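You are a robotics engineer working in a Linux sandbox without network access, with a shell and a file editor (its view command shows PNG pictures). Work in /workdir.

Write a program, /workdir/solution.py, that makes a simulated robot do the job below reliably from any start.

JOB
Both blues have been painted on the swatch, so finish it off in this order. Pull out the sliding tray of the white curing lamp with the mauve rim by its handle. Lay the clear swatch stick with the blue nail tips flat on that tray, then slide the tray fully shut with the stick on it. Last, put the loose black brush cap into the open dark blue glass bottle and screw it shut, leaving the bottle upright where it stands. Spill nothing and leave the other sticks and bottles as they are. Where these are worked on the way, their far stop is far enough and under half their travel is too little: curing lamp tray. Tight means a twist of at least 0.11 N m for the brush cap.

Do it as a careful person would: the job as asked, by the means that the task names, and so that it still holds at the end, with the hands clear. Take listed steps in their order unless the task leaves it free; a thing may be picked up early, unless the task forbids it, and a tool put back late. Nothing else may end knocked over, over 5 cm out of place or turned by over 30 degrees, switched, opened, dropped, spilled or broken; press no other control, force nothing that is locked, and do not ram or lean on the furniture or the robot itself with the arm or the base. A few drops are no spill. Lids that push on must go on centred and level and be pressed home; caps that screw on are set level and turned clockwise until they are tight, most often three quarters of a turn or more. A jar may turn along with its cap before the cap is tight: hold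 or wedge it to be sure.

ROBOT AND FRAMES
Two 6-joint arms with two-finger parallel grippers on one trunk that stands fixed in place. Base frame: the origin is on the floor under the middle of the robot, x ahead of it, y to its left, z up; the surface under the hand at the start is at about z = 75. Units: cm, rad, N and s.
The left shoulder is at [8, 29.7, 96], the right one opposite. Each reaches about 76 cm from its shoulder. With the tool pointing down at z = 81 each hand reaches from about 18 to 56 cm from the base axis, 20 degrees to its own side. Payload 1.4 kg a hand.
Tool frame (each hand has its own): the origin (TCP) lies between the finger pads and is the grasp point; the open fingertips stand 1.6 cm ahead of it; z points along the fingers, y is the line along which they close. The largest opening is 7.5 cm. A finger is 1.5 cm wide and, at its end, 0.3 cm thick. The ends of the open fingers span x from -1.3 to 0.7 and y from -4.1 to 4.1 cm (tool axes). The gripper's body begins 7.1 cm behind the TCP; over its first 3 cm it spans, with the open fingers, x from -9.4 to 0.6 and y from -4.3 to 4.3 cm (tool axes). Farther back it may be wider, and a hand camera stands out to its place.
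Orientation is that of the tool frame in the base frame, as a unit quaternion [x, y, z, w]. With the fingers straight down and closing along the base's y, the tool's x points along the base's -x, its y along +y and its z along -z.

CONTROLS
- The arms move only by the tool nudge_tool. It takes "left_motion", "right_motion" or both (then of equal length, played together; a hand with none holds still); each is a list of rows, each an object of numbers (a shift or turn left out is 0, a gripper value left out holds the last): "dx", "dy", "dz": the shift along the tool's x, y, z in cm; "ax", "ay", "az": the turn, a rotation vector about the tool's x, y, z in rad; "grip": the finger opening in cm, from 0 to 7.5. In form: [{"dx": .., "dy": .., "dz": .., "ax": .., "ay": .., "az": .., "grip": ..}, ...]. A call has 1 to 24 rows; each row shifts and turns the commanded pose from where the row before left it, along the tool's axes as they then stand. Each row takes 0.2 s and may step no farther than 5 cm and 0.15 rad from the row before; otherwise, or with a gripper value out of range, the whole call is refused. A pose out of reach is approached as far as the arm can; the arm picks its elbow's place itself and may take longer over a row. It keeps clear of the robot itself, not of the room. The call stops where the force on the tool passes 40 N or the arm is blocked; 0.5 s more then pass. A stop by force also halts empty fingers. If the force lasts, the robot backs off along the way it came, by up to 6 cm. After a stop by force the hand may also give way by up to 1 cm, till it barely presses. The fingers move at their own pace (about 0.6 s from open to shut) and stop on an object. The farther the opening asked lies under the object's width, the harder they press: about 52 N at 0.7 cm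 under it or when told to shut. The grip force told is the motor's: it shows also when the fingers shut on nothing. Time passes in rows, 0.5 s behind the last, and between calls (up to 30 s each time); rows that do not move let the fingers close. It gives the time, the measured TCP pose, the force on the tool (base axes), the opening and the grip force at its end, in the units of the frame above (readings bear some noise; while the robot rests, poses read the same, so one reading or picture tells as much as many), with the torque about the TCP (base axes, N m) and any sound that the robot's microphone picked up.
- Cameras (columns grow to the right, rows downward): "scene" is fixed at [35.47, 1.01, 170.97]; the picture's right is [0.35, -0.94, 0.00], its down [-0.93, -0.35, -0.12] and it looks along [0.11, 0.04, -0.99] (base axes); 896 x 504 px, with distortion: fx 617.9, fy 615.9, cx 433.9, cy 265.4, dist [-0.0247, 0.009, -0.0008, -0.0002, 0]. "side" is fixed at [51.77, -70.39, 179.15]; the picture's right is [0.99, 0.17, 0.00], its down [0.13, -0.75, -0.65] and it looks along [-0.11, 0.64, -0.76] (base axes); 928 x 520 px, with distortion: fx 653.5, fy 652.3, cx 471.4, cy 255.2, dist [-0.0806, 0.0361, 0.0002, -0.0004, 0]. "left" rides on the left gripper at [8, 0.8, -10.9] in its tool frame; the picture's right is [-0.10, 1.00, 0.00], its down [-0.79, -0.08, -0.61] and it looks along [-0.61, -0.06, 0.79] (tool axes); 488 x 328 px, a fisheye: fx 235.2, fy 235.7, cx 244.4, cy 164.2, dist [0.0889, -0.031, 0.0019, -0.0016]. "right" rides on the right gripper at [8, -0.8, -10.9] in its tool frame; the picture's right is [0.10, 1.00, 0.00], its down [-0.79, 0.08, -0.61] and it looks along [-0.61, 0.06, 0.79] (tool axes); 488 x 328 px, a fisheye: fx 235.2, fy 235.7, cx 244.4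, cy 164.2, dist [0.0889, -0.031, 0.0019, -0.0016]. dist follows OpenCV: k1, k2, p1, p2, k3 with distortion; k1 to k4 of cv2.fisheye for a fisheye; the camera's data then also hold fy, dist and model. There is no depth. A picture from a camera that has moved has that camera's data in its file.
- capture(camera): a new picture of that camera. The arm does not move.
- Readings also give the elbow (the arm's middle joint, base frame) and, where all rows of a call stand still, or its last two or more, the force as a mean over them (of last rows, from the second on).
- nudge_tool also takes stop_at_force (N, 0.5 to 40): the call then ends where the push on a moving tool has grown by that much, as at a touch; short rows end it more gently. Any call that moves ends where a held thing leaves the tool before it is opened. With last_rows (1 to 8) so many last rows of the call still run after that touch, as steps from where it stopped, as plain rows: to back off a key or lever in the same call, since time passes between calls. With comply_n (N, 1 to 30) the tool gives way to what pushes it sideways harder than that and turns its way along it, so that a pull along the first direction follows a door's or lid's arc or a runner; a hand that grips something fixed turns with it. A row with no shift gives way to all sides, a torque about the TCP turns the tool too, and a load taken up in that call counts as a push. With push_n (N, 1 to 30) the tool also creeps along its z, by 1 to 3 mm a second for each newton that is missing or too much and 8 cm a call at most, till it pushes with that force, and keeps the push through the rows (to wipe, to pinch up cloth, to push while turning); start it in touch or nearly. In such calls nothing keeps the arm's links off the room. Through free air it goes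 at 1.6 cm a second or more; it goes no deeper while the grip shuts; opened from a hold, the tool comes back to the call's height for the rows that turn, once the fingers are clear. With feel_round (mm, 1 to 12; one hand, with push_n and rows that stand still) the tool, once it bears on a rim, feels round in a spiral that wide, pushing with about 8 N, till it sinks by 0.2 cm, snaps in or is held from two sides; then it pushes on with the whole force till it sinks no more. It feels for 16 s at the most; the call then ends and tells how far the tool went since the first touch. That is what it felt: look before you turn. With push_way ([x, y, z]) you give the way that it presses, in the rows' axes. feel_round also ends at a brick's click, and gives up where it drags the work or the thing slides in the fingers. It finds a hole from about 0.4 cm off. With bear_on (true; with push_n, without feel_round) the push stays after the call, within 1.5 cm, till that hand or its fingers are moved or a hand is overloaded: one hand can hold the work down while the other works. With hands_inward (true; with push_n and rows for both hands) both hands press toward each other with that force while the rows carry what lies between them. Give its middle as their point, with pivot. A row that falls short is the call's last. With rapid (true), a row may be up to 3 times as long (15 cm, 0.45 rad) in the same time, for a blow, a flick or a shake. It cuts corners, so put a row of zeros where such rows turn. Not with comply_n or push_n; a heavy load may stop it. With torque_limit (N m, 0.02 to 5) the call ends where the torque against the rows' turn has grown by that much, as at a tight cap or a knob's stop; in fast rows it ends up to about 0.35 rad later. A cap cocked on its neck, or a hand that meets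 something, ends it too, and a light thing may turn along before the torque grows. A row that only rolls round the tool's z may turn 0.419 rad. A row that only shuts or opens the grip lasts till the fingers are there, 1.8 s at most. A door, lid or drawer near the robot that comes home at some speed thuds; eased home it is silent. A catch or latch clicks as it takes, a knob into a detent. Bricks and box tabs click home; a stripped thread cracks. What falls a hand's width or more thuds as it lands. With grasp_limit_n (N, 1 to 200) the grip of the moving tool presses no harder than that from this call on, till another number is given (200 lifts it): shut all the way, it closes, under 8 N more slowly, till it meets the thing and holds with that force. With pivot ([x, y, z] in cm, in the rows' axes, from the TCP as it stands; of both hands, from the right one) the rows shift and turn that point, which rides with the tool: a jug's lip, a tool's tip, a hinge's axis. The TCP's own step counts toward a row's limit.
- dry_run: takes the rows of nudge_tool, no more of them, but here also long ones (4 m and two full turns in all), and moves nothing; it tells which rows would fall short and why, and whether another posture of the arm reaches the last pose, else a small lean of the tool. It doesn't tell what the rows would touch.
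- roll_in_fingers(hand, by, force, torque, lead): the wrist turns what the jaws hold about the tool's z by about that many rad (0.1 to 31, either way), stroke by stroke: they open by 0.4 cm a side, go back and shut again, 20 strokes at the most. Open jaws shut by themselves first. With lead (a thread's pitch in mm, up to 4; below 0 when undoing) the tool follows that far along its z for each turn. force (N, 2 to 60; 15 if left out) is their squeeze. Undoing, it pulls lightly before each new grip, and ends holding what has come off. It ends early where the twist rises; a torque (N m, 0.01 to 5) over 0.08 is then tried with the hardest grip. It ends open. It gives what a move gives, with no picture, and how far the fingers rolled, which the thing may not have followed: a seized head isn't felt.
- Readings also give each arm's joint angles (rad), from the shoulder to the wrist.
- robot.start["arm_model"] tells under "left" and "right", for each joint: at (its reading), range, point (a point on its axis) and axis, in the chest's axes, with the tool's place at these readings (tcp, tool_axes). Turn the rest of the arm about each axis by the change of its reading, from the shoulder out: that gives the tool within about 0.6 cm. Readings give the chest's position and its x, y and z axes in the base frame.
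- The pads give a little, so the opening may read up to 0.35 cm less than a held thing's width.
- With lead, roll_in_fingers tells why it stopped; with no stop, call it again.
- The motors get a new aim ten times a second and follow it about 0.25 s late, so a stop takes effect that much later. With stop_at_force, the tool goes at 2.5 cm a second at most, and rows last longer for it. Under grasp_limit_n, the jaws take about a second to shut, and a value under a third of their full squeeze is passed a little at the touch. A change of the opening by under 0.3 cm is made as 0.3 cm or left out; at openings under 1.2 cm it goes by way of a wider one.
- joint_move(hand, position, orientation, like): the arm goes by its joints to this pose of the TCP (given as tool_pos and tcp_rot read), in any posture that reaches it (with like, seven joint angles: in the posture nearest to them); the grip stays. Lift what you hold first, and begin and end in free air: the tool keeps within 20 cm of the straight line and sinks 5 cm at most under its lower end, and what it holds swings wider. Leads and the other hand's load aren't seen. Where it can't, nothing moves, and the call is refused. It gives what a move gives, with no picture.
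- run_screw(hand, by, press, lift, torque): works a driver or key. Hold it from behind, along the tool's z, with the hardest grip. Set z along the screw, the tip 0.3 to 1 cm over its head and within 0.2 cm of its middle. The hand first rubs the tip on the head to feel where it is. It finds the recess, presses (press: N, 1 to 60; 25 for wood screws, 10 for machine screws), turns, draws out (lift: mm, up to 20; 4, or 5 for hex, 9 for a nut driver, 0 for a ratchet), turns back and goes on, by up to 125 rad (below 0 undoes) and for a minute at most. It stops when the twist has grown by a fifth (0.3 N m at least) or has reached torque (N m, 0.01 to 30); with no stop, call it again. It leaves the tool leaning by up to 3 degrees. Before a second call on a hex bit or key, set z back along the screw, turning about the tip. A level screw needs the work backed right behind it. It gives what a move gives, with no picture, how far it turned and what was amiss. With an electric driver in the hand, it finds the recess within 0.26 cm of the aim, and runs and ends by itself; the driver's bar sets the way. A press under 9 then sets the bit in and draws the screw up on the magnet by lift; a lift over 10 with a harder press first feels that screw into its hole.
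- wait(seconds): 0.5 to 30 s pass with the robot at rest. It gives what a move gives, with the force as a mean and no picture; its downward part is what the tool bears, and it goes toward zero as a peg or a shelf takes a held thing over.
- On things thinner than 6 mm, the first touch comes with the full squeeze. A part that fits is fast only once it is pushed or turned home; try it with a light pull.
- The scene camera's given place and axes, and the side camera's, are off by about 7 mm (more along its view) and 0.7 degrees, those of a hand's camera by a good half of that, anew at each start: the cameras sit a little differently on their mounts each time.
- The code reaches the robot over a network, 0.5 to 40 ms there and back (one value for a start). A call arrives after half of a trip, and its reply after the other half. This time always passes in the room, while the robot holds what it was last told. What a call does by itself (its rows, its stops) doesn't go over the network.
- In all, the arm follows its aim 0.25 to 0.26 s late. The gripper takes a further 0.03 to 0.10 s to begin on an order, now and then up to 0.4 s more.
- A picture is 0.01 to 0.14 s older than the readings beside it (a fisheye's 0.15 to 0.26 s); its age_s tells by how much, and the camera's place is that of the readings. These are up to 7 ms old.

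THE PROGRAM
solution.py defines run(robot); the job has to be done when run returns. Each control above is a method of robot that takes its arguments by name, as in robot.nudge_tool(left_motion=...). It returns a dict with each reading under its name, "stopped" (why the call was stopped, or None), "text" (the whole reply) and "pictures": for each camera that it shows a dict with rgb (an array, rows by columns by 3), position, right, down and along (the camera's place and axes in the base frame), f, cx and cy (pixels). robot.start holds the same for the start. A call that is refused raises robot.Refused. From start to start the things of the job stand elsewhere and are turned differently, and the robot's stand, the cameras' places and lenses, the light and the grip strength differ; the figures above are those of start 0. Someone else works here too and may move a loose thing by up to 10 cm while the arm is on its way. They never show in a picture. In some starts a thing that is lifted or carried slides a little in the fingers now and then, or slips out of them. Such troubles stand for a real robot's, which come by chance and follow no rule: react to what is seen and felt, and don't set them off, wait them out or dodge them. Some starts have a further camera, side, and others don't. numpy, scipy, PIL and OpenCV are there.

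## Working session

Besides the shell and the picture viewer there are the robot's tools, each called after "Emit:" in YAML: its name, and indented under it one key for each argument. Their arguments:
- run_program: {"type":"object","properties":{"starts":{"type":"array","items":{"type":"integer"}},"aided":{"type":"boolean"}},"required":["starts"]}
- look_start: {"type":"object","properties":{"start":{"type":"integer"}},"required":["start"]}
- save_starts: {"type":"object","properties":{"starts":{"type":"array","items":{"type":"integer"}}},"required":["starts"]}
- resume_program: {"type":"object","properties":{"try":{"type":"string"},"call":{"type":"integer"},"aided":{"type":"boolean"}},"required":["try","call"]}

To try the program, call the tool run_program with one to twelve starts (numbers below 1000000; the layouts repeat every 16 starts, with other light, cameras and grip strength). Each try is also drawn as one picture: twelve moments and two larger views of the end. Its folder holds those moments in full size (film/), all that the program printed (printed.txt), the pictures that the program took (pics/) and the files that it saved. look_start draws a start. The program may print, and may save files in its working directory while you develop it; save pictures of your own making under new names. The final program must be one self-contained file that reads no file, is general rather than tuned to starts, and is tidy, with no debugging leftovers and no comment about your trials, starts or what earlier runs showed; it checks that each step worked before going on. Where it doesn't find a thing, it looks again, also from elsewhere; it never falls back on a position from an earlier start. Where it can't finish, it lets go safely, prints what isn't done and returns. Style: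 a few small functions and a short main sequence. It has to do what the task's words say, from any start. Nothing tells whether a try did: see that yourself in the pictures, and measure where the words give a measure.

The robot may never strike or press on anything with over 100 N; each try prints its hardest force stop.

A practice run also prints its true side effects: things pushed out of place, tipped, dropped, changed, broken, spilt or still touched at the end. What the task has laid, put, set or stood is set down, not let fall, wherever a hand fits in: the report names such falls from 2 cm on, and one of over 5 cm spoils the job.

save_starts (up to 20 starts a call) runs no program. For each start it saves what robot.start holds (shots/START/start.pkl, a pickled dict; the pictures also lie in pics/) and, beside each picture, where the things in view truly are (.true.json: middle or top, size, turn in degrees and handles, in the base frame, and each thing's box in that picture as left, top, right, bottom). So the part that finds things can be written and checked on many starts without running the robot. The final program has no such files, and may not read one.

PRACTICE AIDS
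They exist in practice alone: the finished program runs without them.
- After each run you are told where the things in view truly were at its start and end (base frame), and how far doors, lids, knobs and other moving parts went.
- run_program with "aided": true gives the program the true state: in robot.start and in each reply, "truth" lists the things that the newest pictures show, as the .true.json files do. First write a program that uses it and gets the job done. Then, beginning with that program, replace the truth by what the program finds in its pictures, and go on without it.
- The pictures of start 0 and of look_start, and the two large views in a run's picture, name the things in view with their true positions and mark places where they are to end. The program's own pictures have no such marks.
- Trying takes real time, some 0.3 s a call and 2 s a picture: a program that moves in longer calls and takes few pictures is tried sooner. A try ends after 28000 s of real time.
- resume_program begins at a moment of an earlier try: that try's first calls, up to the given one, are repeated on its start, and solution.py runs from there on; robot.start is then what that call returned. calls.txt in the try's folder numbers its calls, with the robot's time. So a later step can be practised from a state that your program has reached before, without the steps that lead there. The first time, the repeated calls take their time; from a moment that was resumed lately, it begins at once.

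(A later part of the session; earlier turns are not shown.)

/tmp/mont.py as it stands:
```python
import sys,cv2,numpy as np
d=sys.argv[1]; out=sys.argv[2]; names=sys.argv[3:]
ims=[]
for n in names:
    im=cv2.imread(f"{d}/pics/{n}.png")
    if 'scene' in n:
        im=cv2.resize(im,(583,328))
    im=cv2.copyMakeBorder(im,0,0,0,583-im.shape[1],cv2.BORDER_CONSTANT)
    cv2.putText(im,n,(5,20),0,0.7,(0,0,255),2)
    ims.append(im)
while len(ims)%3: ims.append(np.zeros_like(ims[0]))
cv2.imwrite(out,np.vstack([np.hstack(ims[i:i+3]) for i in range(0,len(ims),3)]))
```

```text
truly, at the end (base frame, cm): curing lamp tray middle [65.7, 9.5, 76.2], slid to -0.0 (shut 0.0, open 12.5); blue swatch stick middle [65.1, 9.7, 76.4], turned 123.0 degrees; curing lamp bed top [67.0, 9.5, 76.2], turned -91.0 degrees; blue polish bottle middle [35.9, -10.3, 77.6], turned -8.0 degrees; practice tip stick middle [46.3, 35.3, 75.2], turned -90.0 degrees; practice tip stick middle [49.4, 35.2, 75.2], turned -92.0 degrees; pink swatch stick middle [52.8, -42.2, 75.3], turned -179.0 degrees; orange swatch stick middle [53.2, -45.3, 75.3], turned 178.0 degrees; purple swatch stick middle [52.6, -48.5, 75.3], turned -178.0 degrees; brush cap middle [52.8, -27.4, 76.0], turned -47.0 degrees; practice tip stick middle [52.5, 34.0, 75.2], turned -89.0 degrees; green swatch stick middle [53.1, -31.3, 75.3], turned -177.0 degrees; lint-free wipe middle [50.6, -56.6, 75.0], its own corners [[47.2, -53.7, 75.0], [47.8, -59.8, 75.0], [54.0, -59.5, 75.0], [53.4, -53.3, 75.0]], 100% lying open; brush cap middle [35.9, -10.3, 79.2], turned 3.0 degrees; lint-free wipe middle [48.9, -64.1, 75.0], its own corners [[46.1, -60.6, 75.0], [45.5, -66.8, 75.1], [51.7, -67.6, 75.0], [52.3, -61.4, 75.1]], 100%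 lying open; dryer fan middle [62.6, 32.5, 83.2], turned to -0.0 degrees (shut 0.0, open 360.0)
truly, parts that move: curing lamp tray slides from 0 (shut) to 125 (open) mm: 0 at the start, 0 to 122.1 on the way, -0 at the end; thirty second button slides from 0 (shut) to 2 (open) mm: -0 at the start, -0 to -0 on the way, -0 at the end; sixty second button slides from 0 (shut) to 2 (open) mm: -0 at the start, -0 to -0 on the way, -0 at the end; ninety-nine second button slides from 0 (shut) to 2 (open) mm: -0 at the start, -0 to -0 on the way, -0 at the end; dryer fan turns from 0 (shut) to 360 (open) degrees: -0 at the start, -0 to -0 on the way, -0 at the end; dryer switch turns from -12 (shut) to 12 (open) degrees: -12 at the start, -12 to -12 on the way, -12 at the end
Done.

start 314: the program ran to its end; ended at 1134 s after 844 calls; force stops 0; side effects: none; picture: runs/050_start314/film.png
truly, at the start (base frame, cm): curing lamp tray middle [70.7, 4.5, 76.2], slid to 0.0 (shut 0.0, open 12.5); blue swatch stick middle [47.0, 8.5, 75.2], turned -5.0 degrees; curing lamp bed top [72.0, 4.5, 76.2], turned -90.0 degrees; blue polish bottle middle [38.9, -9.5, 77.6], turned -126.0 degrees; brush cap middle [41.7, -20.2, 75.9], turned -90.0 degrees; yellow swatch stick middle [59.5, -12.4, 75.3], turned 179.0 degrees; brush cap middle [57.8, -32.4, 76.0], turned -47.0 degrees; practice tip stick middle [51.3, 30.3, 75.2], turned -90.0 degrees; green swatch stick middle [58.1, -36.3, 75.3], turned -177.0 degrees; practice tip stick middle [54.4, 30.2, 75.2], turned -92.0 degrees; spray bottle middle [61.6, 67.0, 100.5], turned -160.0 degrees; ninety-nine second button middle [67.5, 0.9, 84.3], slid to -0.0 (shut 0.0, open 0.2); sixty second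 button middle [67.5, 4.5, 84.3], slid to -0.0 (shut 0.0, open 0.2); practice tip stick middle [57.5, 29.0, 75.2], turned -89.0 degrees; blue gel bottle middle [65.4, -33.9, 77.7], turned -4.0 degrees; thirty second button middle [67.5, 8.1, 84.3], slid to -0.0 (shut 0.0, open 0.2)
truly, at the end (base frame, cm): curing lamp tray middle [70.9, 4.5, 76.2], slid to 0.0 (shut 0.0, open 12.5); blue swatch stick middle [71.9, 4.5, 76.4], turned -49.0 degrees; curing lamp bed top [72.2, 4.4, 76.2], turned -91.0 degrees; blue polish bottle middle [39.2, -8.8, 77.6], turned -126.0 degrees; practice tip stick middle [51.3, 30.3, 75.2], turned -90.0 degrees; brush cap middle [57.8, -32.4, 76.0], turned -47.0 degrees; practice tip stick middle [54.4, 30.2, 75.2], turned -92.0 degrees; pink swatch stick middle [57.8, -47.2, 75.3], turned -179.0 degrees; green swatch stick middle [58.1, -36.3, 75.3], turned -177.0 degrees; orange swatch stick middle [58.1, -50.3, 75.3], turned 178.0 degrees; brush cap middle [39.2, -8.8, 79.2], turned -1.0 degrees; purple swatch stick middle [57.5, -53.5, 75.3], turned -178.0 degrees; practice tip stick middle [57.5, 29.0, 75.2], turned -89.0 degrees; lint-free wipe middle [55.6, -61.6, 75.0], its own corners [[52.2, -58.7, 75.0], [52.8, -64.9, 75.0], [59.0, -64.5, 75.0], [58.4, -58.3, 75.0]], 100% lying open; spray bottle middle [61.6, 67.0, 100.5], turned -160.0 degrees; brush cap middle [68.1, -39.6, 79.3], turned -117.0 degrees
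truly, parts that move: curing lamp tray slides from 0 (shut) to 125 (open) mm: 0 at the start, 0 to 119.9 on the way, 0 at the end; ninety-nine second button slides from 0 (shut) to 2 (open) mm: -0 at the start, -0 to -0 on the way, -0 at the end; sixty second button slides from 0 (shut) to 2 (open) mm: -0 at the start, -0 to -0 on the way, -0 at the end; thirty second button slides from 0 (shut) to 2 (open) mm: -0 at the start, -0 to -0 on the way, -0 at the end; dryer fan turns from 0 (shut) to 360 (open) degrees: -0 at the start, -0 to -0 on the way, -0 at the end; dryer switch turns from -12 (shut) to 12 (open) degrees: -12 at the start, -12 to -12 on the way, -12 at the end
Done.

start 315: the program ran to its end; ended at 973 s after 756 calls; force stops 0; side effects: none; picture: runs/050_start315/film.png
truly, at the start (base frame, cm): curing lamp tray middle [65.7, 4.5, 76.2], slid to 0.0 (shut 0.0, open 12.5); blue swatch stick middle [38.9, 11.0, 75.2], turned 16.0 degrees; blue polish bottle middle [30.9, -24.7, 77.6], turned -100.0 degrees; brush cap middle [36.7, -20.2, 75.9], turned -90.0 degrees; practice tip stick middle [46.3, 30.3, 75.2], turned -90.0 degrees; practice tip stick middle [49.4, 30.2, 75.2], turned -92.0 degrees; brush cap middle [52.8, -32.4, 76.0], turned -47.0 degrees; yellow swatch stick middle [54.5, -12.4, 75.3], turned 179.0 degrees; practice tip stick middle [52.5, 29.0, 75.2], turned -89.0 degrees; green swatch stick middle [53.1, -36.3, 75.3], turned -177.0 degrees; spray bottle middle [56.6, 67.0, 100.5], turned -160.0 degrees; blue gel bottle middle [60.4, -33.9, 77.7], turned -4.0 degrees; dryer fan middle [62.6, 27.5, 83.2], turned to -0.0 degrees (shut 0.0, open 360.0); flowered work mat middle [60.8, -33.0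, 75.1], turned -90.0 degrees; brush cap middle [67.5, -27.4, 79.3], turned -102.0 degrees; brush cap middle [63.1, -39.6, 79.3], turned -117.0 degrees
truly, at the end (base frame, cm): curing lamp tray middle [65.5, 4.5, 76.2], slid to 0.01 (shut 0.0, open 12.5); blue swatch stick middle [66.3, 4.6, 76.4], turned -48.0 degrees; curing lamp bed top [66.8, 4.5, 76.2], turned -90.0 degrees; blue polish bottle middle [31.3, -24.3, 77.6], turned -93.0 degrees; brush cap middle [31.3, -24.3, 79.2], turned -7.0 degrees; practice tip stick middle [46.3, 30.3, 75.2], turned -90.0 degrees; practice tip stick middle [49.4, 30.2, 75.2], turned -92.0 degrees; brush cap middle [52.8, -32.4, 76.0], turned -47.0 degrees; pink swatch stick middle [52.8, -47.2, 75.3], turned -179.0 degrees; green swatch stick middle [53.1, -36.3, 75.3], turned -177.0 degrees; orange swatch stick middle [53.1, -50.3, 75.3], turned 178.0 degrees; purple swatch stick middle [52.5, -53.5, 75.3], turned -178.0 degrees; practice tip stick middle [52.5, 29.0, 75.2], turned -89.0 degrees; spray bottle middle [56.6, 67.0, 100.5], turned -160.0 degrees; lint-free wipe middle [50.6, -61.6, 75.0], its own corners [[47.2, -58.7, 75.0], [47.8, -64.9, 75.0], [54.0, -64.5, 75.0], [53.4, -58.3, 75.0]], 100% lying open; brush cap middle [63.1, -39.6, 79.3], turned -117.0 degrees
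truly, parts that move: curing lamp tray slides from 0 (shut) to 125 (open) mm: 0 at the start, 0 to 121.9 on the way, 0.1 at the end; dryer fan turns from 0 (shut) to 360 (open) degrees: -0 at the start, -0 to -0 on the way, -0 at the end; ninety-nine second button slides from 0 (shut) to 2 (open) mm: -0 at the start, -0 to -0 on the way, -0 at the end; sixty second button slides from 0 (shut) to 2 (open) mm: -0 at the start, -0 to -0 on the way, -0 at the end; thirty second button slides from 0 (shut) to 2 (open) mm: -0 at the start, -0 to -0 on the way, -0 at the end; dryer switch turns from -12 (shut) to 12 (open) degrees: -12 at the start, -12 to -12 on the way, -12 at the end
Done.

start 316: the program ran to its end; ended at 1883 s after 1167 calls; force stops 0; side effects: swatch blue doesn't lie flat; picture: runs/050_start316/film.png
truly, at the start (base frame, cm): curing lamp tray middle [70.7, 9.5, 76.2], slid to 0.0 (shut 0.0, open 12.5); blue swatch stick middle [46.4, 11.6, 75.2], turned 104.0 degrees; curing lamp bed top [72.0, 9.5, 76.2], turned -90.0 degrees; blue polish bottle middle [35.9, -4.1, 77.6], turned -83.0 degrees; brush cap middle [41.7, -15.2, 75.9], turned -90.0 degrees; yellow swatch stick middle [59.5, -7.4, 75.3], turned 179.0 degrees; practice tip stick middle [51.3, 35.3, 75.2], turned -90.0 degrees; brush cap middle [57.8, -27.4, 76.0], turned -47.0 degrees; practice tip stick middle [54.4, 35.2, 75.2], turned -92.0 degrees; thirty second button middle [67.5, 13.1, 84.3], slid to -0.0 (shut 0.0, open 0.2); green swatch stick middle [58.1, -31.3, 75.3], turned -177.0 degrees; sixty second button middle [67.5, 9.5, 84.3], slid to -0.0 (shut 0.0, open 0.2); practice tip stick middle [57.5, 34.0, 75.2], turned -89.0 degrees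; ninety-nine second button middle [67.5, 5.9, 84.3], slid to -0.0 (shut 0.0, open 0.2); blue gel bottle middle [65.4, -28.9, 77.7], turned -4.0 degrees; dryer fan middle [67.6, 32.5, 83.2], turned to -0.0 degrees (shut 0.0, open 360.0)
truly, at the end (base frame, cm): curing lamp tray middle [70.3, 9.6, 76.2], slid to 0.0 (shut 0.0, open 12.5); blue swatch stick middle [68.0, 9.5, 76.4], turned 122.0 degrees; curing lamp bed top [71.6, 9.6, 76.2], turned -91.0 degrees; blue polish bottle middle [35.9, -4.1, 77.6], turned -83.0 degrees; practice tip stick middle [51.3, 35.3, 75.2], turned -90.0 degrees; practice tip stick middle [54.4, 35.2, 75.2], turned -92.0 degrees; brush cap middle [41.7, -15.2, 75.9], turned -90.0 degrees; pink swatch stick middle [57.8, -42.2, 75.3], turned -179.0 degrees; orange swatch stick middle [58.2, -45.3, 75.3], turned 178.0 degrees; purple swatch stick middle [57.6, -48.5, 75.3], turned -178.0 degrees; practice tip stick middle [57.5, 34.0, 75.2], turned -89.0 degrees; brush cap middle [57.8, -27.4, 76.0], turned -47.0 degrees; green swatch stick middle [58.1, -31.3, 75.3], turned -177.0 degrees; lint-free wipe middle [55.6, -56.6, 75.0], its own corners [[52.2, -53.7, 75.0], [52.8, -59.9, 75.0], [59.0, -59.5, 75.0], [58.4, -53.3, 75.0]], 100% lying open; lint-free wipe middle [53.9, -64.1, 75.0], its own corners [[51.1, -60.6, 75.0], [50.5, -66.8, 75.1], [56.7, -67.6, 75.0], [57.3, -61.4, 75.1]], 100% lying open; dryer fan middle [67.6, 32.5, 83.2], turned to -0.0 degrees (shut 0.0, open 360.0)
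truly, parts that move: curing lamp tray slides from 0 (shut) to 125 (open) mm: 0 at the start, 0 to 118.9 on the way, 0 at the end; thirty second button slides from 0 (shut) to 2 (open) mm: -0 at the start, -0 to -0 on the way, -0 at the end; sixty second button slides from 0 (shut) to 2 (open) mm: -0 at the start, -0 to -0 on the way, -0 at the end; ninety-nine second button slides from 0 (shut) to 2 (open) mm: -0 at the start, -0 to -0 on the way, -0 at the end; dryer fan turns from 0 (shut) to 360 (open) degrees: -0 at the start, -0 to -0 on the way, -0 at the end; dryer switch turns from -12 (shut) to 12 (open) degrees: -12 at the start, -12 to -12 on the way, -12 at the end
load_lamp: the swatch stick can't be found
load_lamp: the swatch stick can't be found
load_lamp: the swatch stick can't be found
load_lamp: the swatch stick can't be found
Not done: shut the stick into the lamp, put the cap into the bottle, screw the cap tight

start 317: the program ran to its end; ended at 910 s after 719 calls; force stops 0; side effects: none; picture: runs/050_start317/film.png
truly, at the start (base frame, cm): curing lamp tray middle [70.7, 9.5, 76.2], slid to 0.0 (shut 0.0, open 12.5); blue swatch stick middle [44.6, 18.4, 75.2], turned 121.0 degrees; curing lamp bed top [72.0, 9.5, 76.2], turned -90.0 degrees; blue polish bottle middle [37.5, -18.3, 77.6], turned 55.0 degrees; brush cap middle [41.7, -15.2, 75.9], turned -90.0 degrees; practice tip stick middle [51.3, 35.3, 75.2], turned -90.0 degrees; yellow swatch stick middle [59.5, -7.4, 75.3], turned 179.0 degrees; brush cap middle [57.8, -27.4, 76.0], turned -47.0 degrees; practice tip stick middle [54.4, 35.2, 75.2], turned -92.0 degrees; thirty second button middle [67.5, 13.1, 84.3], slid to -0.0 (shut 0.0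, open 0.2); sixty second button middle [67.5, 9.5, 84.3], slid to -0.0 (shut 0.0, open 0.2); ninety-nine second button middle [67.5, 5.9, 84.3], slid to -0.0 (shut 0.0, open 0.2); green swatch stick middle [58.1, -31.3, 75.3], turned -177.0 degrees; practice tip stick middle [57.5, 34.0, 75.2], turned -89.0 degrees; blue gel bottle middle [65.4, -28.9, 77.7], turned -4.0 degrees; dryer fan middle [67.6, 32.5, 83.2], turned to -0.0 degrees (shut 0.0, open 360.0)
truly, at the end (base frame, cm): curing lamp tray middle [70.9, 9.5, 76.2], slid to 0.0 (shut 0.0, open 12.5); blue swatch stick middle [70.2, 9.8, 76.4], turned 122.0 degrees; curing lamp bed top [72.2, 9.4, 76.2], turned -91.0 degrees; blue polish bottle middle [37.7, -17.4, 77.6], turned 56.0 degrees; brush cap middle [37.7, -17.4, 79.2], turned 1.0 degrees; practice tip stick middle [51.3, 35.3, 75.2], turned -90.0 degrees; practice tip stick middle [54.4, 35.2, 75.2], turned -92.0 degrees; pink swatch stick middle [57.8, -42.2, 75.3], turned -179.0 degrees; purple swatch stick middle [57.6, -48.5, 75.3], turned -178.0 degrees; orange swatch stick middle [58.2, -45.3, 75.3], turned 178.0 degrees; practice tip stick middle [57.5, 34.0, 75.2], turned -89.0 degrees; brush cap middle [57.8, -27.4, 76.0], turned -47.0 degrees; green swatch stick middle [58.1, -31.3, 75.3], turned -177.0 degrees; lint-free wipe middle [55.6, -56.6, 75.0], its own corners [[52.2, -53.7, 75.0], [52.8, -59.9, 75.0], [59.0, -59.5, 75.0], [58.4, -53.3, 75.0]], 100% lying open; lint-free wipe middle [53.9, -64.1, 75.0], its own corners [[51.1, -60.6, 75.0], [50.5, -66.8, 75.1], [56.7, -67.6, 75.0], [57.3, -61.4, 75.1]], 100% lying open; dryer fan middle [67.6, 32.5, 83.2], turned to -0.0 degrees (shut 0.0, open 360.0)
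truly, parts that move: curing lamp tray slides from 0 (shut) to 125 (open) mm: 0 at the start, 0 to 124.7 on the way, 0 at the end; thirty second button slides from 0 (shut) to 2 (open) mm: -0 at the start, -0 to -0 on the way, -0 at the end; sixty second button slides from 0 (shut) to 2 (open) mm: -0 at the start, -0 to -0 on the way, -0 at the end; ninety-nine second button slides from 0 (shut) to 2 (open) mm: -0 at the start, -0 to -0 on the way, -0 at the end; dryer fan turns from 0 (shut) to 360 (open) degrees: -0 at the start, -0 to -0 on the way, -0 at the end; dryer switch turns from -12 (shut) to 12 (open) degrees: -12 at the start, -12 to -12 on the way, -12 at the end
Done.

start 318: the program ran to its end; ended at 735 s after 606 calls; force stops 0; side effects: none; picture: runs/050_start318/film.png
truly, at the start (base frame, cm): curing lamp tray middle [70.7, 9.5, 76.2], slid to 0.0 (shut 0.0, open 12.5); blue swatch stick middle [27.3, 14.4, 75.2], turned 125.0 degrees; curing lamp bed top [72.0, 9.5, 76.2], turned -90.0 degrees; blue polish bottle middle [40.8, -3.5, 77.6], turned 20.0 degrees; brush cap middle [41.7, -15.2, 75.9], turned -90.0 degrees; yellow swatch stick middle [59.5, -7.4, 75.3], turned 179.0 degrees; brush cap middle [57.8, -27.4, 76.0], turned -47.0 degrees; practice tip stick middle [51.3, 35.3, 75.2], turned -90.0 degrees; green swatch stick middle [58.1, -31.3, 75.3], turned -177.0 degrees; practice tip stick middle [54.4, 35.2, 75.2], turned -92.0 degrees; thirty second button middle [67.5, 13.1, 84.3], slid to -0.0 (shut 0.0, open 0.2); sixty second button middle [67.5, 9.5, 84.3], slid to -0.0 (shut 0.0, open 0.2); ninety-nine second button middle [67.5, 5.9, 84.3], slid to -0.0 (shut 0.0, open 0.2); practice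 tip stick middle [57.5, 34.0, 75.2], turned -89.0 degrees; blue gel bottle middle [65.4, -28.9, 77.7], turned -4.0 degrees; flowered work mat middle [65.8, -28.0, 75.1], turned -90.0 degrees
truly, at the end (base frame, cm): curing lamp tray middle [70.8, 9.5, 76.2], slid to 0.0 (shut 0.0, open 12.5); blue swatch stick middle [71.7, 9.7, 76.4], turned -50.0 degrees; curing lamp bed top [72.1, 9.5, 76.2], turned -91.0 degrees; blue polish bottle middle [40.7, -3.1, 77.6], turned 22.0 degrees; practice tip stick middle [51.3, 35.3, 75.2], turned -90.0 degrees; practice tip stick middle [54.4, 35.2, 75.2], turned -92.0 degrees; pink swatch stick middle [57.8, -42.2, 75.3], turned -179.0 degrees; orange swatch stick middle [58.2, -45.3, 75.3], turned 178.0 degrees; purple swatch stick middle [57.6, -48.5, 75.3], turned -178.0 degrees; practice tip stick middle [57.5, 34.0, 75.2], turned -89.0 degrees; brush cap middle [57.8, -27.4, 76.0], turned -47.0 degrees; green swatch stick middle [58.1, -31.3, 75.3], turned -177.0 degrees; lint-free wipe middle [55.6, -56.6, 75.0], its own corners [[52.2, -53.7, 75.0], [52.8, -59.8, 75.0], [59.0, -59.5, 75.0], [58.4, -53.3, 75.0]], 100% lying open; lint-free wipe middle [53.9, -64.1, 75.0], its own corners [[51.1, -60.6, 75.0], [50.5, -66.8, 75.1], [56.7, -67.6, 75.0], [57.3, -61.4, 75.1]], 100% lying open; dryer fan middle [67.6, 32.5, 83.2], turned to -0.0 degrees (shut 0.0, open 360.0); brush cap middle [40.7, -3.1, 79.2], turned 2.0 degrees
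truly, parts that move: curing lamp tray slides from 0 (shut) to 125 (open) mm: 0 at the start, 0 to 124.6 on the way, 0 at the end; thirty second button slides from 0 (shut) to 2 (open) mm: -0 at the start, -0 to -0 on the way, -0 at the end; sixty second button slides from 0 (shut) to 2 (open) mm: -0 at the start, -0 to -0 on the way, -0 at the end; ninety-nine second button slides from 0 (shut) to 2 (open) mm: -0 at the start, -0 to -0 on the way, -0 at the end; dryer fan turns from 0 (shut) to 360 (open) degrees: -0 at the start, -0 to -0 on the way, -0 at the end; dryer switch turns from -12 (shut) to 12 (open) degrees: -12 at the start, -12 to -12 on the way, -12 at the end
Done.

start 319: the program ran to its end; ended at 1089 s after 807 calls; force stops 0; side effects: none; picture: runs/050_start319/film.png
truly, at the start (base frame, cm): curing lamp tray middle [65.7, 9.5, 76.2], slid to 0.0 (shut 0.0, open 12.5); blue swatch stick middle [39.5, 5.4, 75.2], turned 152.0 degrees; curing lamp bed top [67.0, 9.5, 76.2], turned -90.0 degrees; blue polish bottle middle [42.4, -20.7, 77.6], turned -96.0 degrees; brush cap middle [36.7, -15.2, 75.9], turned -90.0 degrees; yellow swatch stick middle [54.5, -7.4, 75.3], turned 179.0 degrees; sixty second button middle [62.5, 9.5, 84.3], slid to -0.0 (shut 0.0, open 0.2); thirty second button middle [62.5, 13.1, 84.3], slid to -0.0 (shut 0.0, open 0.2); ninety-nine second button middle [62.5, 5.9, 84.3], slid to -0.0 (shut 0.0, open 0.2); practice tip stick middle [46.3, 35.3, 75.2], turned -90.0 degrees; brush cap middle [52.8, -27.4, 76.0], turned -47.0 degrees; practice tip stick middle [49.4, 35.2, 75.2], turned -92.0 degrees; practice tip stick middle [52.5, 34.0, 75.2], turned -89.0 degrees; green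 swatch stick middle [53.1, -31.3, 75.3], turned -177.0 degrees; dryer fan middle [62.6, 32.5, 83.2], turned to -0.0 degrees (shut 0.0, open 360.0); gel curing lamp middle [68.0, 9.5, 79.6], turned -90.0 degrees
truly, at the end (base frame, cm): curing lamp tray middle [65.5, 9.6, 76.2], slid to 0.0 (shut 0.0, open 12.5); blue swatch stick middle [65.1, 9.7, 76.4], turned 123.0 degrees; blue polish bottle middle [42.6, -20.4, 77.6], turned -92.0 degrees; practice tip stick middle [46.3, 35.3, 75.2], turned -90.0 degrees; brush cap middle [42.6, -20.4, 79.2], turned -11.0 degrees; practice tip stick middle [49.4, 35.2, 75.2], turned -92.0 degrees; pink swatch stick middle [52.8, -42.2, 75.3], turned -179.0 degrees; orange swatch stick middle [53.2, -45.3, 75.3], turned 178.0 degrees; purple swatch stick middle [52.6, -48.5, 75.3], turned -178.0 degrees; brush cap middle [52.8, -27.4, 76.0], turned -47.0 degrees; practice tip stick middle [52.5, 34.0, 75.2], turned -89.0 degrees; green swatch stick middle [53.1, -31.3, 75.3], turned -177.0 degrees; lint-free wipe middle [50.6, -56.6, 75.0], its own corners [[47.2, -53.7, 75.0], [47.8, -59.9, 75.0], [54.0, -59.5, 75.0], [53.4, -53.3, 75.0]], 100% lying open; lint-free wipe middle [48.9, -64.1, 75.0], its own corners [[46.1, -60.6, 75.0], [45.5, -66.8, 75.1], [51.7, -67.6, 75.0], [52.3, -61.4, 75.1]], 100% lying open; dryer fan middle [62.6, 32.5, 83.2], turned to -0.0 degrees (shut 0.0, open 360.0); brush cap middle [63.1, -34.6, 79.3], turned -117.0 degrees
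truly, parts that move: curing lamp tray slides from 0 (shut) to 125 (open) mm: 0 at the start, 0 to 123.4 on the way, 0 at the end; sixty second button slides from 0 (shut) to 2 (open) mm: -0 at the start, -0 to -0 on the way, -0 at the end; thirty second button slides from 0 (shut) to 2 (open) mm: -0 at the start, -0 to -0 on the way, -0 at the end; ninety-nine second button slides from 0 (shut) to 2 (open) mm: -0 at the start, -0 to -0 on the way, -0 at the end; dryer fan turns from 0 (shut) to 360 (open) degrees: -0 at the start, -0 to -0 on the way, -0 at the end; dryer switch turns from -12 (shut) to 12 (open) degrees: -12 at the start, -12 to -12 on the way, -12 at the end
Done.

start 320: the program ran to its end; ended at 876 s after 673 calls; force stops 0; side effects: none; picture: runs/050_start320/film.png
truly, at the start (base frame, cm): curing lamp tray middle [70.7, 14.5, 76.2], slid to 0.0 (shut 0.0, open 12.5); blue swatch stick middle [45.8, 19.4, 75.2], turned -151.0 degrees; curing lamp bed top [72.0, 14.5, 76.2], turned -90.0 degrees; blue polish bottle middle [46.3, 1.4, 77.6], turned -166.0 degrees; brush cap middle [41.7, -10.2, 75.9], turned -90.0 degrees; practice tip stick middle [51.3, 40.3, 75.2], turned -90.0 degrees; brush cap middle [57.8, -22.4, 76.0], turned -47.0 degrees; practice tip stick middle [54.4, 40.2, 75.2], turned -92.0 degrees; yellow swatch stick middle [59.5, -2.4, 75.3], turned 179.0 degrees; practice tip stick middle [57.5, 39.0, 75.2], turned -89.0 degrees; green swatch stick middle [58.1, -26.3, 75.3], turned -177.0 degrees; thirty second button middle [67.5, 18.1, 84.3], slid to -0.0 (shut 0.0, open 0.2); sixty second button middle [67.5, 14.5, 84.3], slid to -0.0 (shut 0.0, open 0.2); ninety-nine second button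 middle [67.5, 10.9, 84.3], slid to -0.0 (shut 0.0, open 0.2); dryer fan middle [67.6, 37.5, 83.2], turned to -0.0 degrees (shut 0.0, open 360.0); blue gel bottle middle [65.4, -23.9, 77.7], turned -4.0 degrees
truly, at the end (base frame, cm): curing lamp tray middle [70.8, 14.5, 76.2], slid to 0.0 (shut 0.0, open 12.5); blue swatch stick middle [70.3, 14.9, 76.4], turned 120.0 degrees; blue polish bottle middle [46.7, 1.6, 77.6], turned -172.0 degrees; practice tip stick middle [51.3, 40.3, 75.2], turned -90.0 degrees; practice tip stick middle [54.4, 40.2, 75.2], turned -92.0 degrees; purple swatch stick middle [57.6, -43.5, 75.3], turned -178.0 degrees; pink swatch stick middle [57.8, -37.2, 75.3], turned -179.0 degrees; orange swatch stick middle [58.2, -40.3, 75.3], turned 178.0 degrees; lint-free wipe middle [55.6, -51.6, 75.0], its own corners [[52.2, -48.7, 75.0], [52.8, -54.9, 75.0], [59.0, -54.5, 75.0], [58.4, -48.3, 75.0]], 100% lying open; practice tip stick middle [57.5, 39.0, 75.2], turned -89.0 degrees; lint-free wipe middle [53.9, -59.1, 75.0], its own corners [[51.1, -55.6, 75.0], [50.5, -61.8, 75.1], [56.7, -62.6, 75.0], [57.3, -56.4, 75.1]], 100% lying open; brush cap middle [57.8, -22.4, 76.0], turned -47.0 degrees; green swatch stick middle [58.1, -26.3, 75.3], turned -177.0 degrees; dryer fan middle [67.6, 37.5, 83.2], turned to -0.0 degrees (shut 0.0, open 360.0); cleanser dispenser lid middle [68.2, -52.5, 85.0], turned to 0.0 degrees (shut 0.0, open 125.0)
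truly, parts that move: curing lamp tray slides from 0 (shut) to 125 (open) mm: 0 at the start, 0 to 125 on the way, 0 at the end; thirty second button slides from 0 (shut) to 2 (open) mm: -0 at the start, -0 to -0 on the way, -0 at the end; sixty second button slides from 0 (shut) to 2 (open) mm: -0 at the start, -0 to -0 on the way, -0 at the end; ninety-nine second button slides from 0 (shut) to 2 (open) mm: -0 at the start, -0 to -0 on the way, -0 at the end; dryer fan turns from 0 (shut) to 360 (open) degrees: -0 at the start, -0 to -0 on the way, -0 at the end; dryer switch turns from -12 (shut) to 12 (open) degrees: -12 at the start, -12 to -12 on the way, -12 at the end; cleanser dispenser lid turns from 0 (shut) to 125 (open) degrees: 0 at the start, 0 to 0 on the way, 0 at the end
Done.

start 321: the program ran to its end; ended at 634 s after 512 calls; force stops 0; side effects: none; picture: runs/050_start321/film.png
truly, at the start (base frame, cm): curing lamp tray middle [70.7, 4.5, 76.2], slid to 0.0 (shut 0.0, open 12.5); blue swatch stick middle [30.8, 6.5, 75.2], turned -102.0 degrees; curing lamp bed top [72.0, 4.5, 76.2], turned -90.0 degrees; blue polish bottle middle [32.0, -10.4, 77.6], turned -91.0 degrees; brush cap middle [41.7, -20.2, 75.9], turned -90.0 degrees; practice tip stick middle [51.3, 30.3, 75.2], turned -90.0 degrees; practice tip stick middle [54.4, 30.2, 75.2], turned -92.0 degrees; practice tip stick middle [57.5, 29.0, 75.2], turned -89.0 degrees; thirty second button middle [67.5, 8.1, 84.3], slid to -0.0 (shut 0.0, open 0.2); sixty second button middle [67.5, 4.5, 84.3], slid to -0.0 (shut 0.0, open 0.2); yellow swatch stick middle [59.5, -12.4, 75.3], turned 179.0 degrees; ninety-nine second button middle [67.5,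 0.9, 84.3], slid to -0.0 (shut 0.0, open 0.2); brush cap middle [57.8, -32.4, 76.0], turned -47.0 degrees; dryer fan middle [67.6, 27.5, 83.2], turned to -0.0 degrees (shut 0.0, open 360.0); green swatch stick middle [58.1, -36.3, 75.3], turned -177.0 degrees; nail dryer middle [68.0, 27.5, 79.9], turned -90.0 degrees
truly, at the end (base frame, cm): curing lamp tray middle [70.7, 4.5, 76.2], slid to 0.0 (shut 0.0, open 12.5); blue swatch stick middle [71.6, 4.4, 76.4], turned -49.0 degrees; curing lamp bed top [72.0, 4.5, 76.2], turned -90.0 degrees; blue polish bottle middle [32.5, -10.1, 77.6], turned -89.0 degrees; practice tip stick middle [51.3, 30.3, 75.2], turned -90.0 degrees; brush cap middle [32.5, -10.1, 79.2], turned -13.0 degrees; brush cap middle [57.8, -32.4, 76.0], turned -47.0 degrees; practice tip stick middle [54.4, 30.2, 75.2], turned -92.0 degrees; pink swatch stick middle [57.8, -47.2, 75.3], turned -179.0 degrees; green swatch stick middle [58.1, -36.3, 75.3], turned -177.0 degrees; orange swatch stick middle [58.1, -50.3, 75.3], turned 178.0 degrees; purple swatch stick middle [57.5, -53.5, 75.3], turned -178.0 degrees; practice tip stick middle [57.5, 29.0, 75.2], turned -89.0 degrees; lint-free wipe middle [55.6, -61.6, 75.0], its own corners [[52.2, -58.7, 75.0], [52.8, -64.9, 75.0], [59.0, -64.5, 75.0], [58.4, -58.3, 75.0]], 100% lying open; spray bottle middle [61.6, 67.0, 100.5], turned -160.0 degrees; brush cap middle [68.1, -39.6, 79.3], turned -117.0 degrees
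truly, parts that move: curing lamp tray slides from 0 (shut) to 125 (open) mm: 0 at the start, 0 to 123.6 on the way, 0 at the end; thirty second button slides from 0 (shut) to 2 (open) mm: -0 at the start, -0 to -0 on the way, -0 at the end; sixty second button slides from 0 (shut) to 2 (open) mm: -0 at the start, -0 to -0 on the way, -0 at the end; ninety-nine second button slides from 0 (shut) to 2 (open) mm: -0 at the start, -0 to -0 on the way, -0 at the end; dryer fan turns from 0 (shut) to 360 (open) degrees: -0 at the start, -0 to -0 on the way, -0 at the end; dryer switch turns from -12 (shut) to 12 (open) degrees: -12 at the start, -12 to -12 on the way, -12 at the end
Done.
```

```bash
cd /workdir; md5sum solution.py; ls runs/050_start316/pics | grep png | sed 's/.png//' | tr '\n' ' '
```

```text
ec0df21e58e8fb9dad798e4c7eeea59b  solution.py
000_left 000_right 000_scene 000_side 006_scene 010_right 013_right 017_right 021_right 025_right 029_right 038_left 042_left 046_left 050_left 055_left 059_left 067_scene 072_scene 077_scene 082_left 1011_left 1015_left 1020_scene 1023_right 1026_right 1029_right 1032_right 1035_right 1038_right 1045_left 1048_left 1051_left 1054_left 1058_left 1061_left 1068_right 106_scene 1071_right 1077_left 1080_left 1087_scene 1090_right 1093_right 1096_right 1099_right 1102_right 1105_right 1112_left 1115_left 1118_left 111_scene 1121_left 1125_left 1128_left 1135_right 1138_right 1144_left 1147_left 1154_scene 1157_right 115_left 1160_right 1163_right 1166_right 1169_right 1172_right 1179_left 1182_left 1185_left 1188_left 1192_left 1195_left 1201_right 1205_right 120_left 1211_left 1214_left 191_left 195_left 201_scene 206_left 228_left 233_scene 238_scene 243_scene 248_left 253_left 277_scene 282_scene 286_left 290_left 295_scene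 300_left 321_left 326_scene 331_scene 336_scene 341_left 346_left 368_scene 371_right 374_right 377_right 380_right 384_right 387_right 394_left 398_left 401_left 404_left 408_left 411_left 419_scene 422_right 425_right 428_right 431_right 435_right 438_right 445_left 448_left 452_left 455_left 459_left 462_left 469_left 473_left 478_scene 481_right 484_right 487_right 490_right 493_right 496_right 504_left 507_left 510_left 513_left 517_left 521_left 528_left 555_left 560_scene 563_right 566_right 569_right 572_right 575_right 578_right 586_left 589_left 592_left 595_left 599_left 602_left 610_scene 613_right 616_right 619_right 622_right 625_right 628_right 636_left 639_left 642_left 645_left 649_left 652_left 659_right 662_right 668_left 671_left 678_scene 681_right 684_right 687_right 690_right 693_right 696_right 703_left 707_left 710_left 713_left 717_left 720_left 727_scene 730_right 733_right 736_right 739_right 742_right 745_right 752_left 755_left 759_left 762_left 766_left 769_left 776_scene 779_right 782_right 785_right 788_right 791_right 794_right 801_left 804_left 808_left 811_left 815_left 818_left 825_left 830_scene 833_right 836_right 839_right 842_right 845_right 848_right 855_left 858_left 861_left 864_left 869_left 872_left 895_scene 898_right 901_right 904_right 907_right 910_right 913_right 920_left 923_left 926_left 929_left 934_left 937_left 943_left 947_left 
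```

View /workdir/runs/050_start316/film.png

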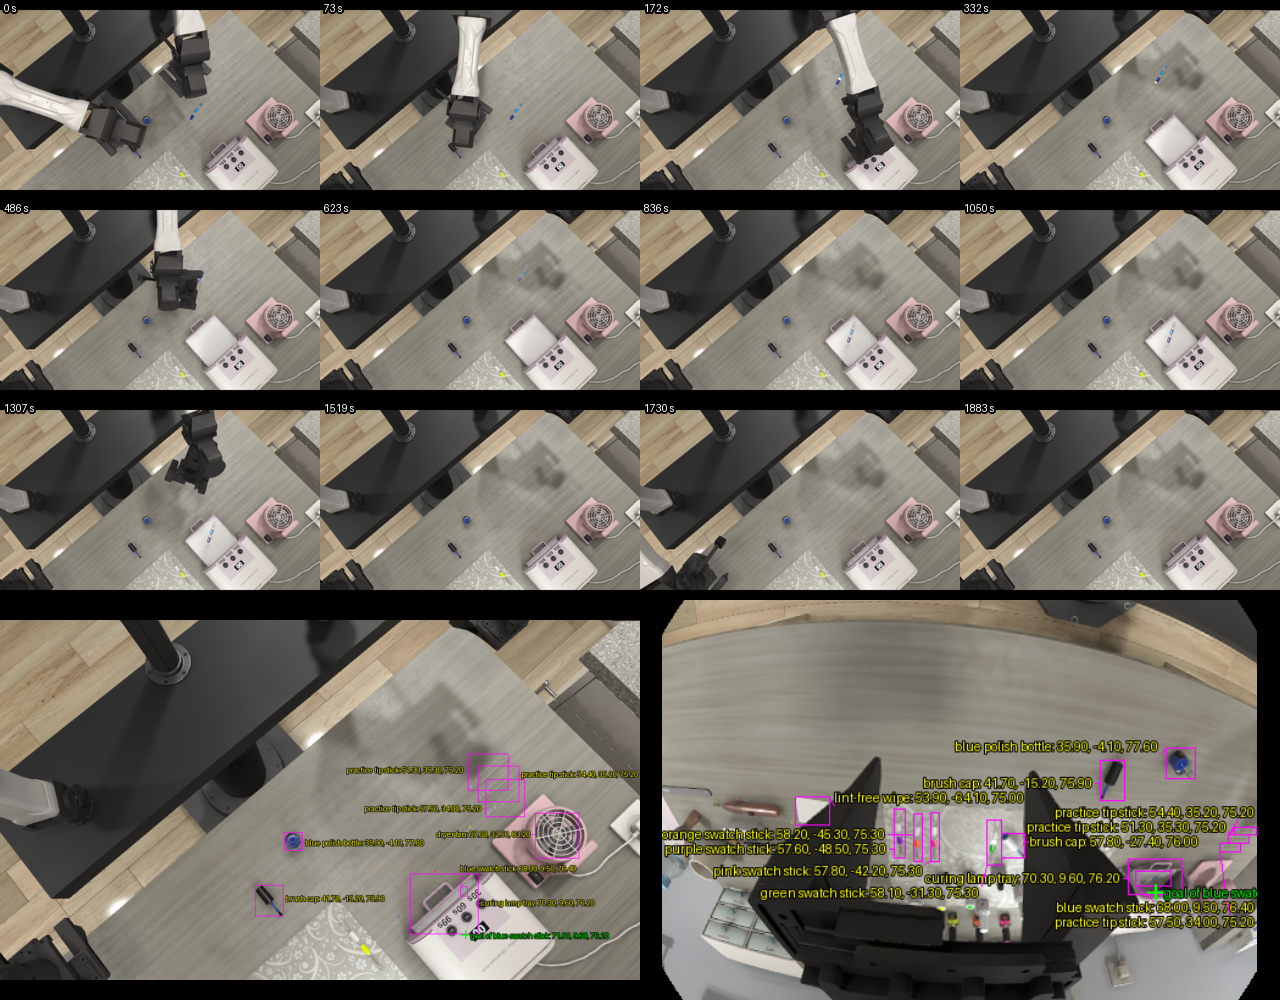

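```bash
cd /workdir && python3 /tmp/mont.py runs/050_start316 /tmp/m316.png 201_scene 206_left 228_left 233_scene 253_left 277_scene 300_left 321_left 326_scene 346_left 368_scene 528_left; grep -n -i -E "stop|left the tool" runs/050_start316/calls.txt | head; sed -n '165,300p' runs/050_start316/calls.txt | awk '{printf "%s:%s%s ", $1, $2, ($4=="nudge_tool"?"":substr($4,1,1))}'
```

```text
165:241.3 166:242.6w 167:242.6c 168:246.1 169:246.9 170:248.1w 171:248.1c 172:249.2 173:250.0 174:253.6 175:254.3 176:254.3c 177:255.4 178:258.4 179:259.2 180:260.4w 181:260.4c 182:261.8 183:263.6 184:264.3 185:265.1 186:265.8 187:266.6 188:267.7 189:268.5 190:269.4 191:270.2 192:271.3 193:274.9 194:275.8 195:276.9 196:278.0 197:279.0 198:282.1 199:282.9 200:284.1w 201:284.2c 202:284.9 203:285.7 204:288.9 205:289.6 206:289.6c 207:290.7 208:291.4 209:292.2 210:292.9 211:292.9c 212:293.9 213:294.7 214:295.4 215:296.2 216:296.2c 217:297.3 218:300.1 219:300.8 220:302.1w 221:302.1c 222:303.1 223:303.9 224:304.6 225:305.9w 226:305.9c 227:307.1 228:308.4 229:309.3 230:310.0 231:310.8 232:311.5 233:312.7 234:313.4 235:314.4 236:317.5 237:318.3 238:319.4 239:320.6 240:322.0 241:323.0 242:324.3 243:325.5 244:326.2 245:327.0 246:331.6 247:332.3 248:332.3c 249:333.4 250:334.1 251:334.9 252:335.6 253:335.7c 254:339.4 255:340.2 256:341.4w 257:341.5c 258:344.8 259:345.6 260:346.8w 261:346.8c 262:347.9 263:348.6 264:352.0 265:352.7 266:352.8c 267:353.9 268:356.8 269:357.6 270:358.8w 271:358.9c 272:360.2 273:362.0 274:362.7 275:363.5 276:364.2 277:365.0 278:366.1 279:366.9 280:367.8 281:368.6 282:369.7 283:373.6 284:374.5 285:375.6 286:376.7 287:377.9 288:381.0 289:381.8 290:383.0w 291:383.1c 292:383.9 293:384.7 294:387.8 295:388.6 296:388.6c 297:390.4 298:391.2 299:391.9 300:392.7 
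```

View /tmp/m316.png

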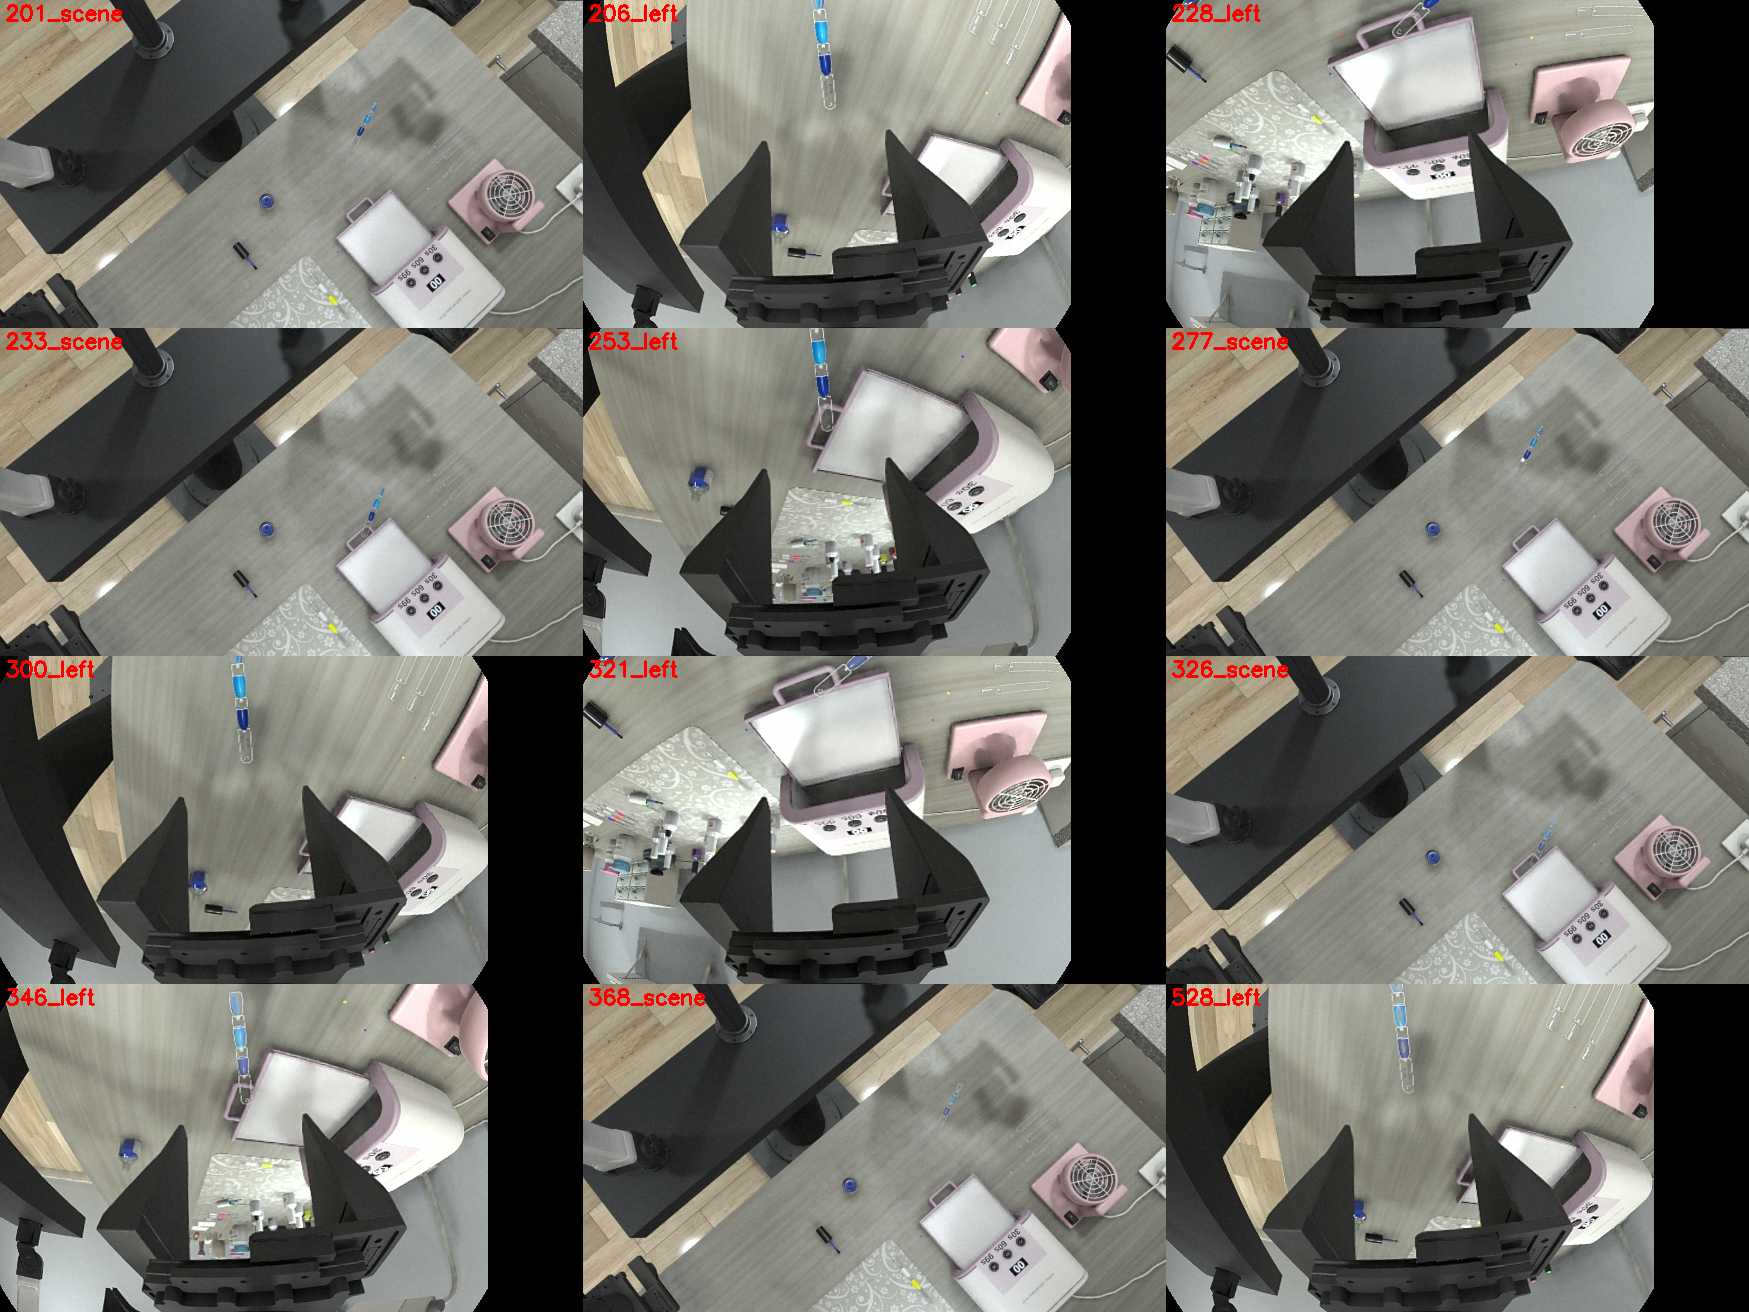

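```bash
cd /workdir && cat > solution.py <<'E'
def run(robot):
    r = robot.start
    print({k: r[k] for k in r if k.startswith("left_") or k in ("stopped", "time", "heard")})
    for _ in range(2):
        print([(t["name"], t["centre"], t.get("yaw"), t.get("tilt"), t.get("foot_top_z")) for t in r.get("truth", []) if t["name"] in ("blue swatch stick", "curing lamp tray")])
        r = robot.capture(camera="left")
E
```

```text
(no output)
```

Emit:
resume_program:
  try: "050_start316"
  call: 192
  aided: true

```text
start 316: the program ran to its end; ended at 271 s after 2 calls; force stops 0; side effects: swatch blue is still touched; picture: runs/051_start316/film.png
truly, at the start (base frame, cm): curing lamp tray middle [70.7, 9.5, 76.2], slid to 0.0 (shut 0.0, open 12.5); blue swatch stick middle [46.4, 11.6, 75.2], turned 104.0 degrees; curing lamp bed top [72.0, 9.5, 76.2], turned -90.0 degrees; blue polish bottle middle [35.9, -4.1, 77.6], turned -83.0 degrees; brush cap middle [41.7, -15.2, 75.9], turned -90.0 degrees; yellow swatch stick middle [59.5, -7.4, 75.3], turned 179.0 degrees; practice tip stick middle [51.3, 35.3, 75.2], turned -90.0 degrees; brush cap middle [57.8, -27.4, 76.0], turned -47.0 degrees; practice tip stick middle [54.4, 35.2, 75.2], turned -92.0 degrees; thirty second button middle [67.5, 13.1, 84.3], slid to -0.0 (shut 0.0, open 0.2); green swatch stick middle [58.1, -31.3, 75.3], turned -177.0 degrees; sixty second button middle [67.5, 9.5, 84.3], slid to -0.0 (shut 0.0, open 0.2); practice tip stick middle [57.5, 34.0, 75.2], turned -89.0 degrees; ninety-nine second button middle [67.5, 5.9, 84.3], slid to -0.0 (shut 0.0, open 0.2); blue gel bottle middle [65.4, -28.9, 77.7], turned -4.0 degrees; dryer fan middle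 [67.6, 32.5, 83.2], turned to -0.0 degrees (shut 0.0, open 360.0)
truly, at the end (base frame, cm): curing lamp tray middle [58.3, 9.7, 76.2], slid to 11.87 (shut 0.0, open 12.5); blue swatch stick middle [37.6, 23.4, 78.6], turned 109.0 degrees; curing lamp bed top [59.6, 9.7, 76.2], turned -90.0 degrees; blue polish bottle middle [35.9, -4.1, 77.6], turned -83.0 degrees; practice tip stick middle [51.3, 35.3, 75.2], turned -90.0 degrees; practice tip stick middle [54.4, 35.2, 75.2], turned -92.0 degrees; practice tip stick middle [57.5, 34.0, 75.2], turned -89.0 degrees; thirty second button middle [67.0, 13.2, 84.3], slid to -0.0 (shut 0.0, open 0.2); sixty second button middle [67.0, 9.6, 84.3], slid to -0.0 (shut 0.0, open 0.2); dryer fan middle [67.6, 32.5, 83.2], turned to -0.0 degrees (shut 0.0, open 360.0); ninety-nine second button middle [67.0, 6.0, 84.3], slid to -0.0 (shut 0.0, open 0.2); nail dryer middle [68.0, 32.5, 79.9], turned -90.0 degrees; dryer switch middle [72.4, 26.7, 76.8], turned to -12.0 degrees (shut -12.0, open 12.0); yellow swatch stick middle [59.5, -7.4, 75.3], turned 179.0 degrees; brush cap middle [41.7, -15.2, 75.9], turned -90.0 degrees; gel curing lamp middle [72.5, 9.6, 79.6], turned -90.0 degrees
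truly, parts that move: curing lamp tray slides from 0 (shut) to 125 (open) mm: 0 at the start, 0 to 118.9 on the way, 118.7 at the end; thirty second button slides from 0 (shut) to 2 (open) mm: -0 at the start, -0 to -0 on the way, -0 at the end; sixty second button slides from 0 (shut) to 2 (open) mm: -0 at the start, -0 to -0 on the way, -0 at the end; ninety-nine second button slides from 0 (shut) to 2 (open) mm: -0 at the start, -0 to -0 on the way, -0 at the end; dryer fan turns from 0 (shut) to 360 (open) degrees: -0 at the start, -0 to -0 on the way, -0 at the end; dryer switch turns from -12 (shut) to 12 (open) degrees: -12 at the start, -12 to -12 on the way, -12 at the end
{'stopped': None, 'time': 271.3, 'left_tool_pos': [38.46, 20.69, 80.55], 'left_tcp_rot': [0.553, 0.767, -0.175, 0.273], 'left_force': [0.6, 0.6, -2.5], 'left_wrist_torque': [-0.03, -0.07, -0.01], 'left_opening': 1.15, 'left_grasp_force': 17.6, 'left_joint angles': [0.105, 0.297, 0.0, 2.306, 0.195, 0.995, -1.042], 'left_elbow': [15.7, 29.01, 121.22]}
[('curing lamp tray', [58.3, 9.7, 76.2], None, None, None), ('blue swatch stick', [37.6, 23.4, 78.6], 109.0, 1, [78.4, 78.8])]
[('curing lamp tray', [58.3, 9.7, 76.2], None, None, None), ('blue swatch stick', [37.6, 23.4, 78.6], 109.0, 1, [78.4, 78.8])]
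```

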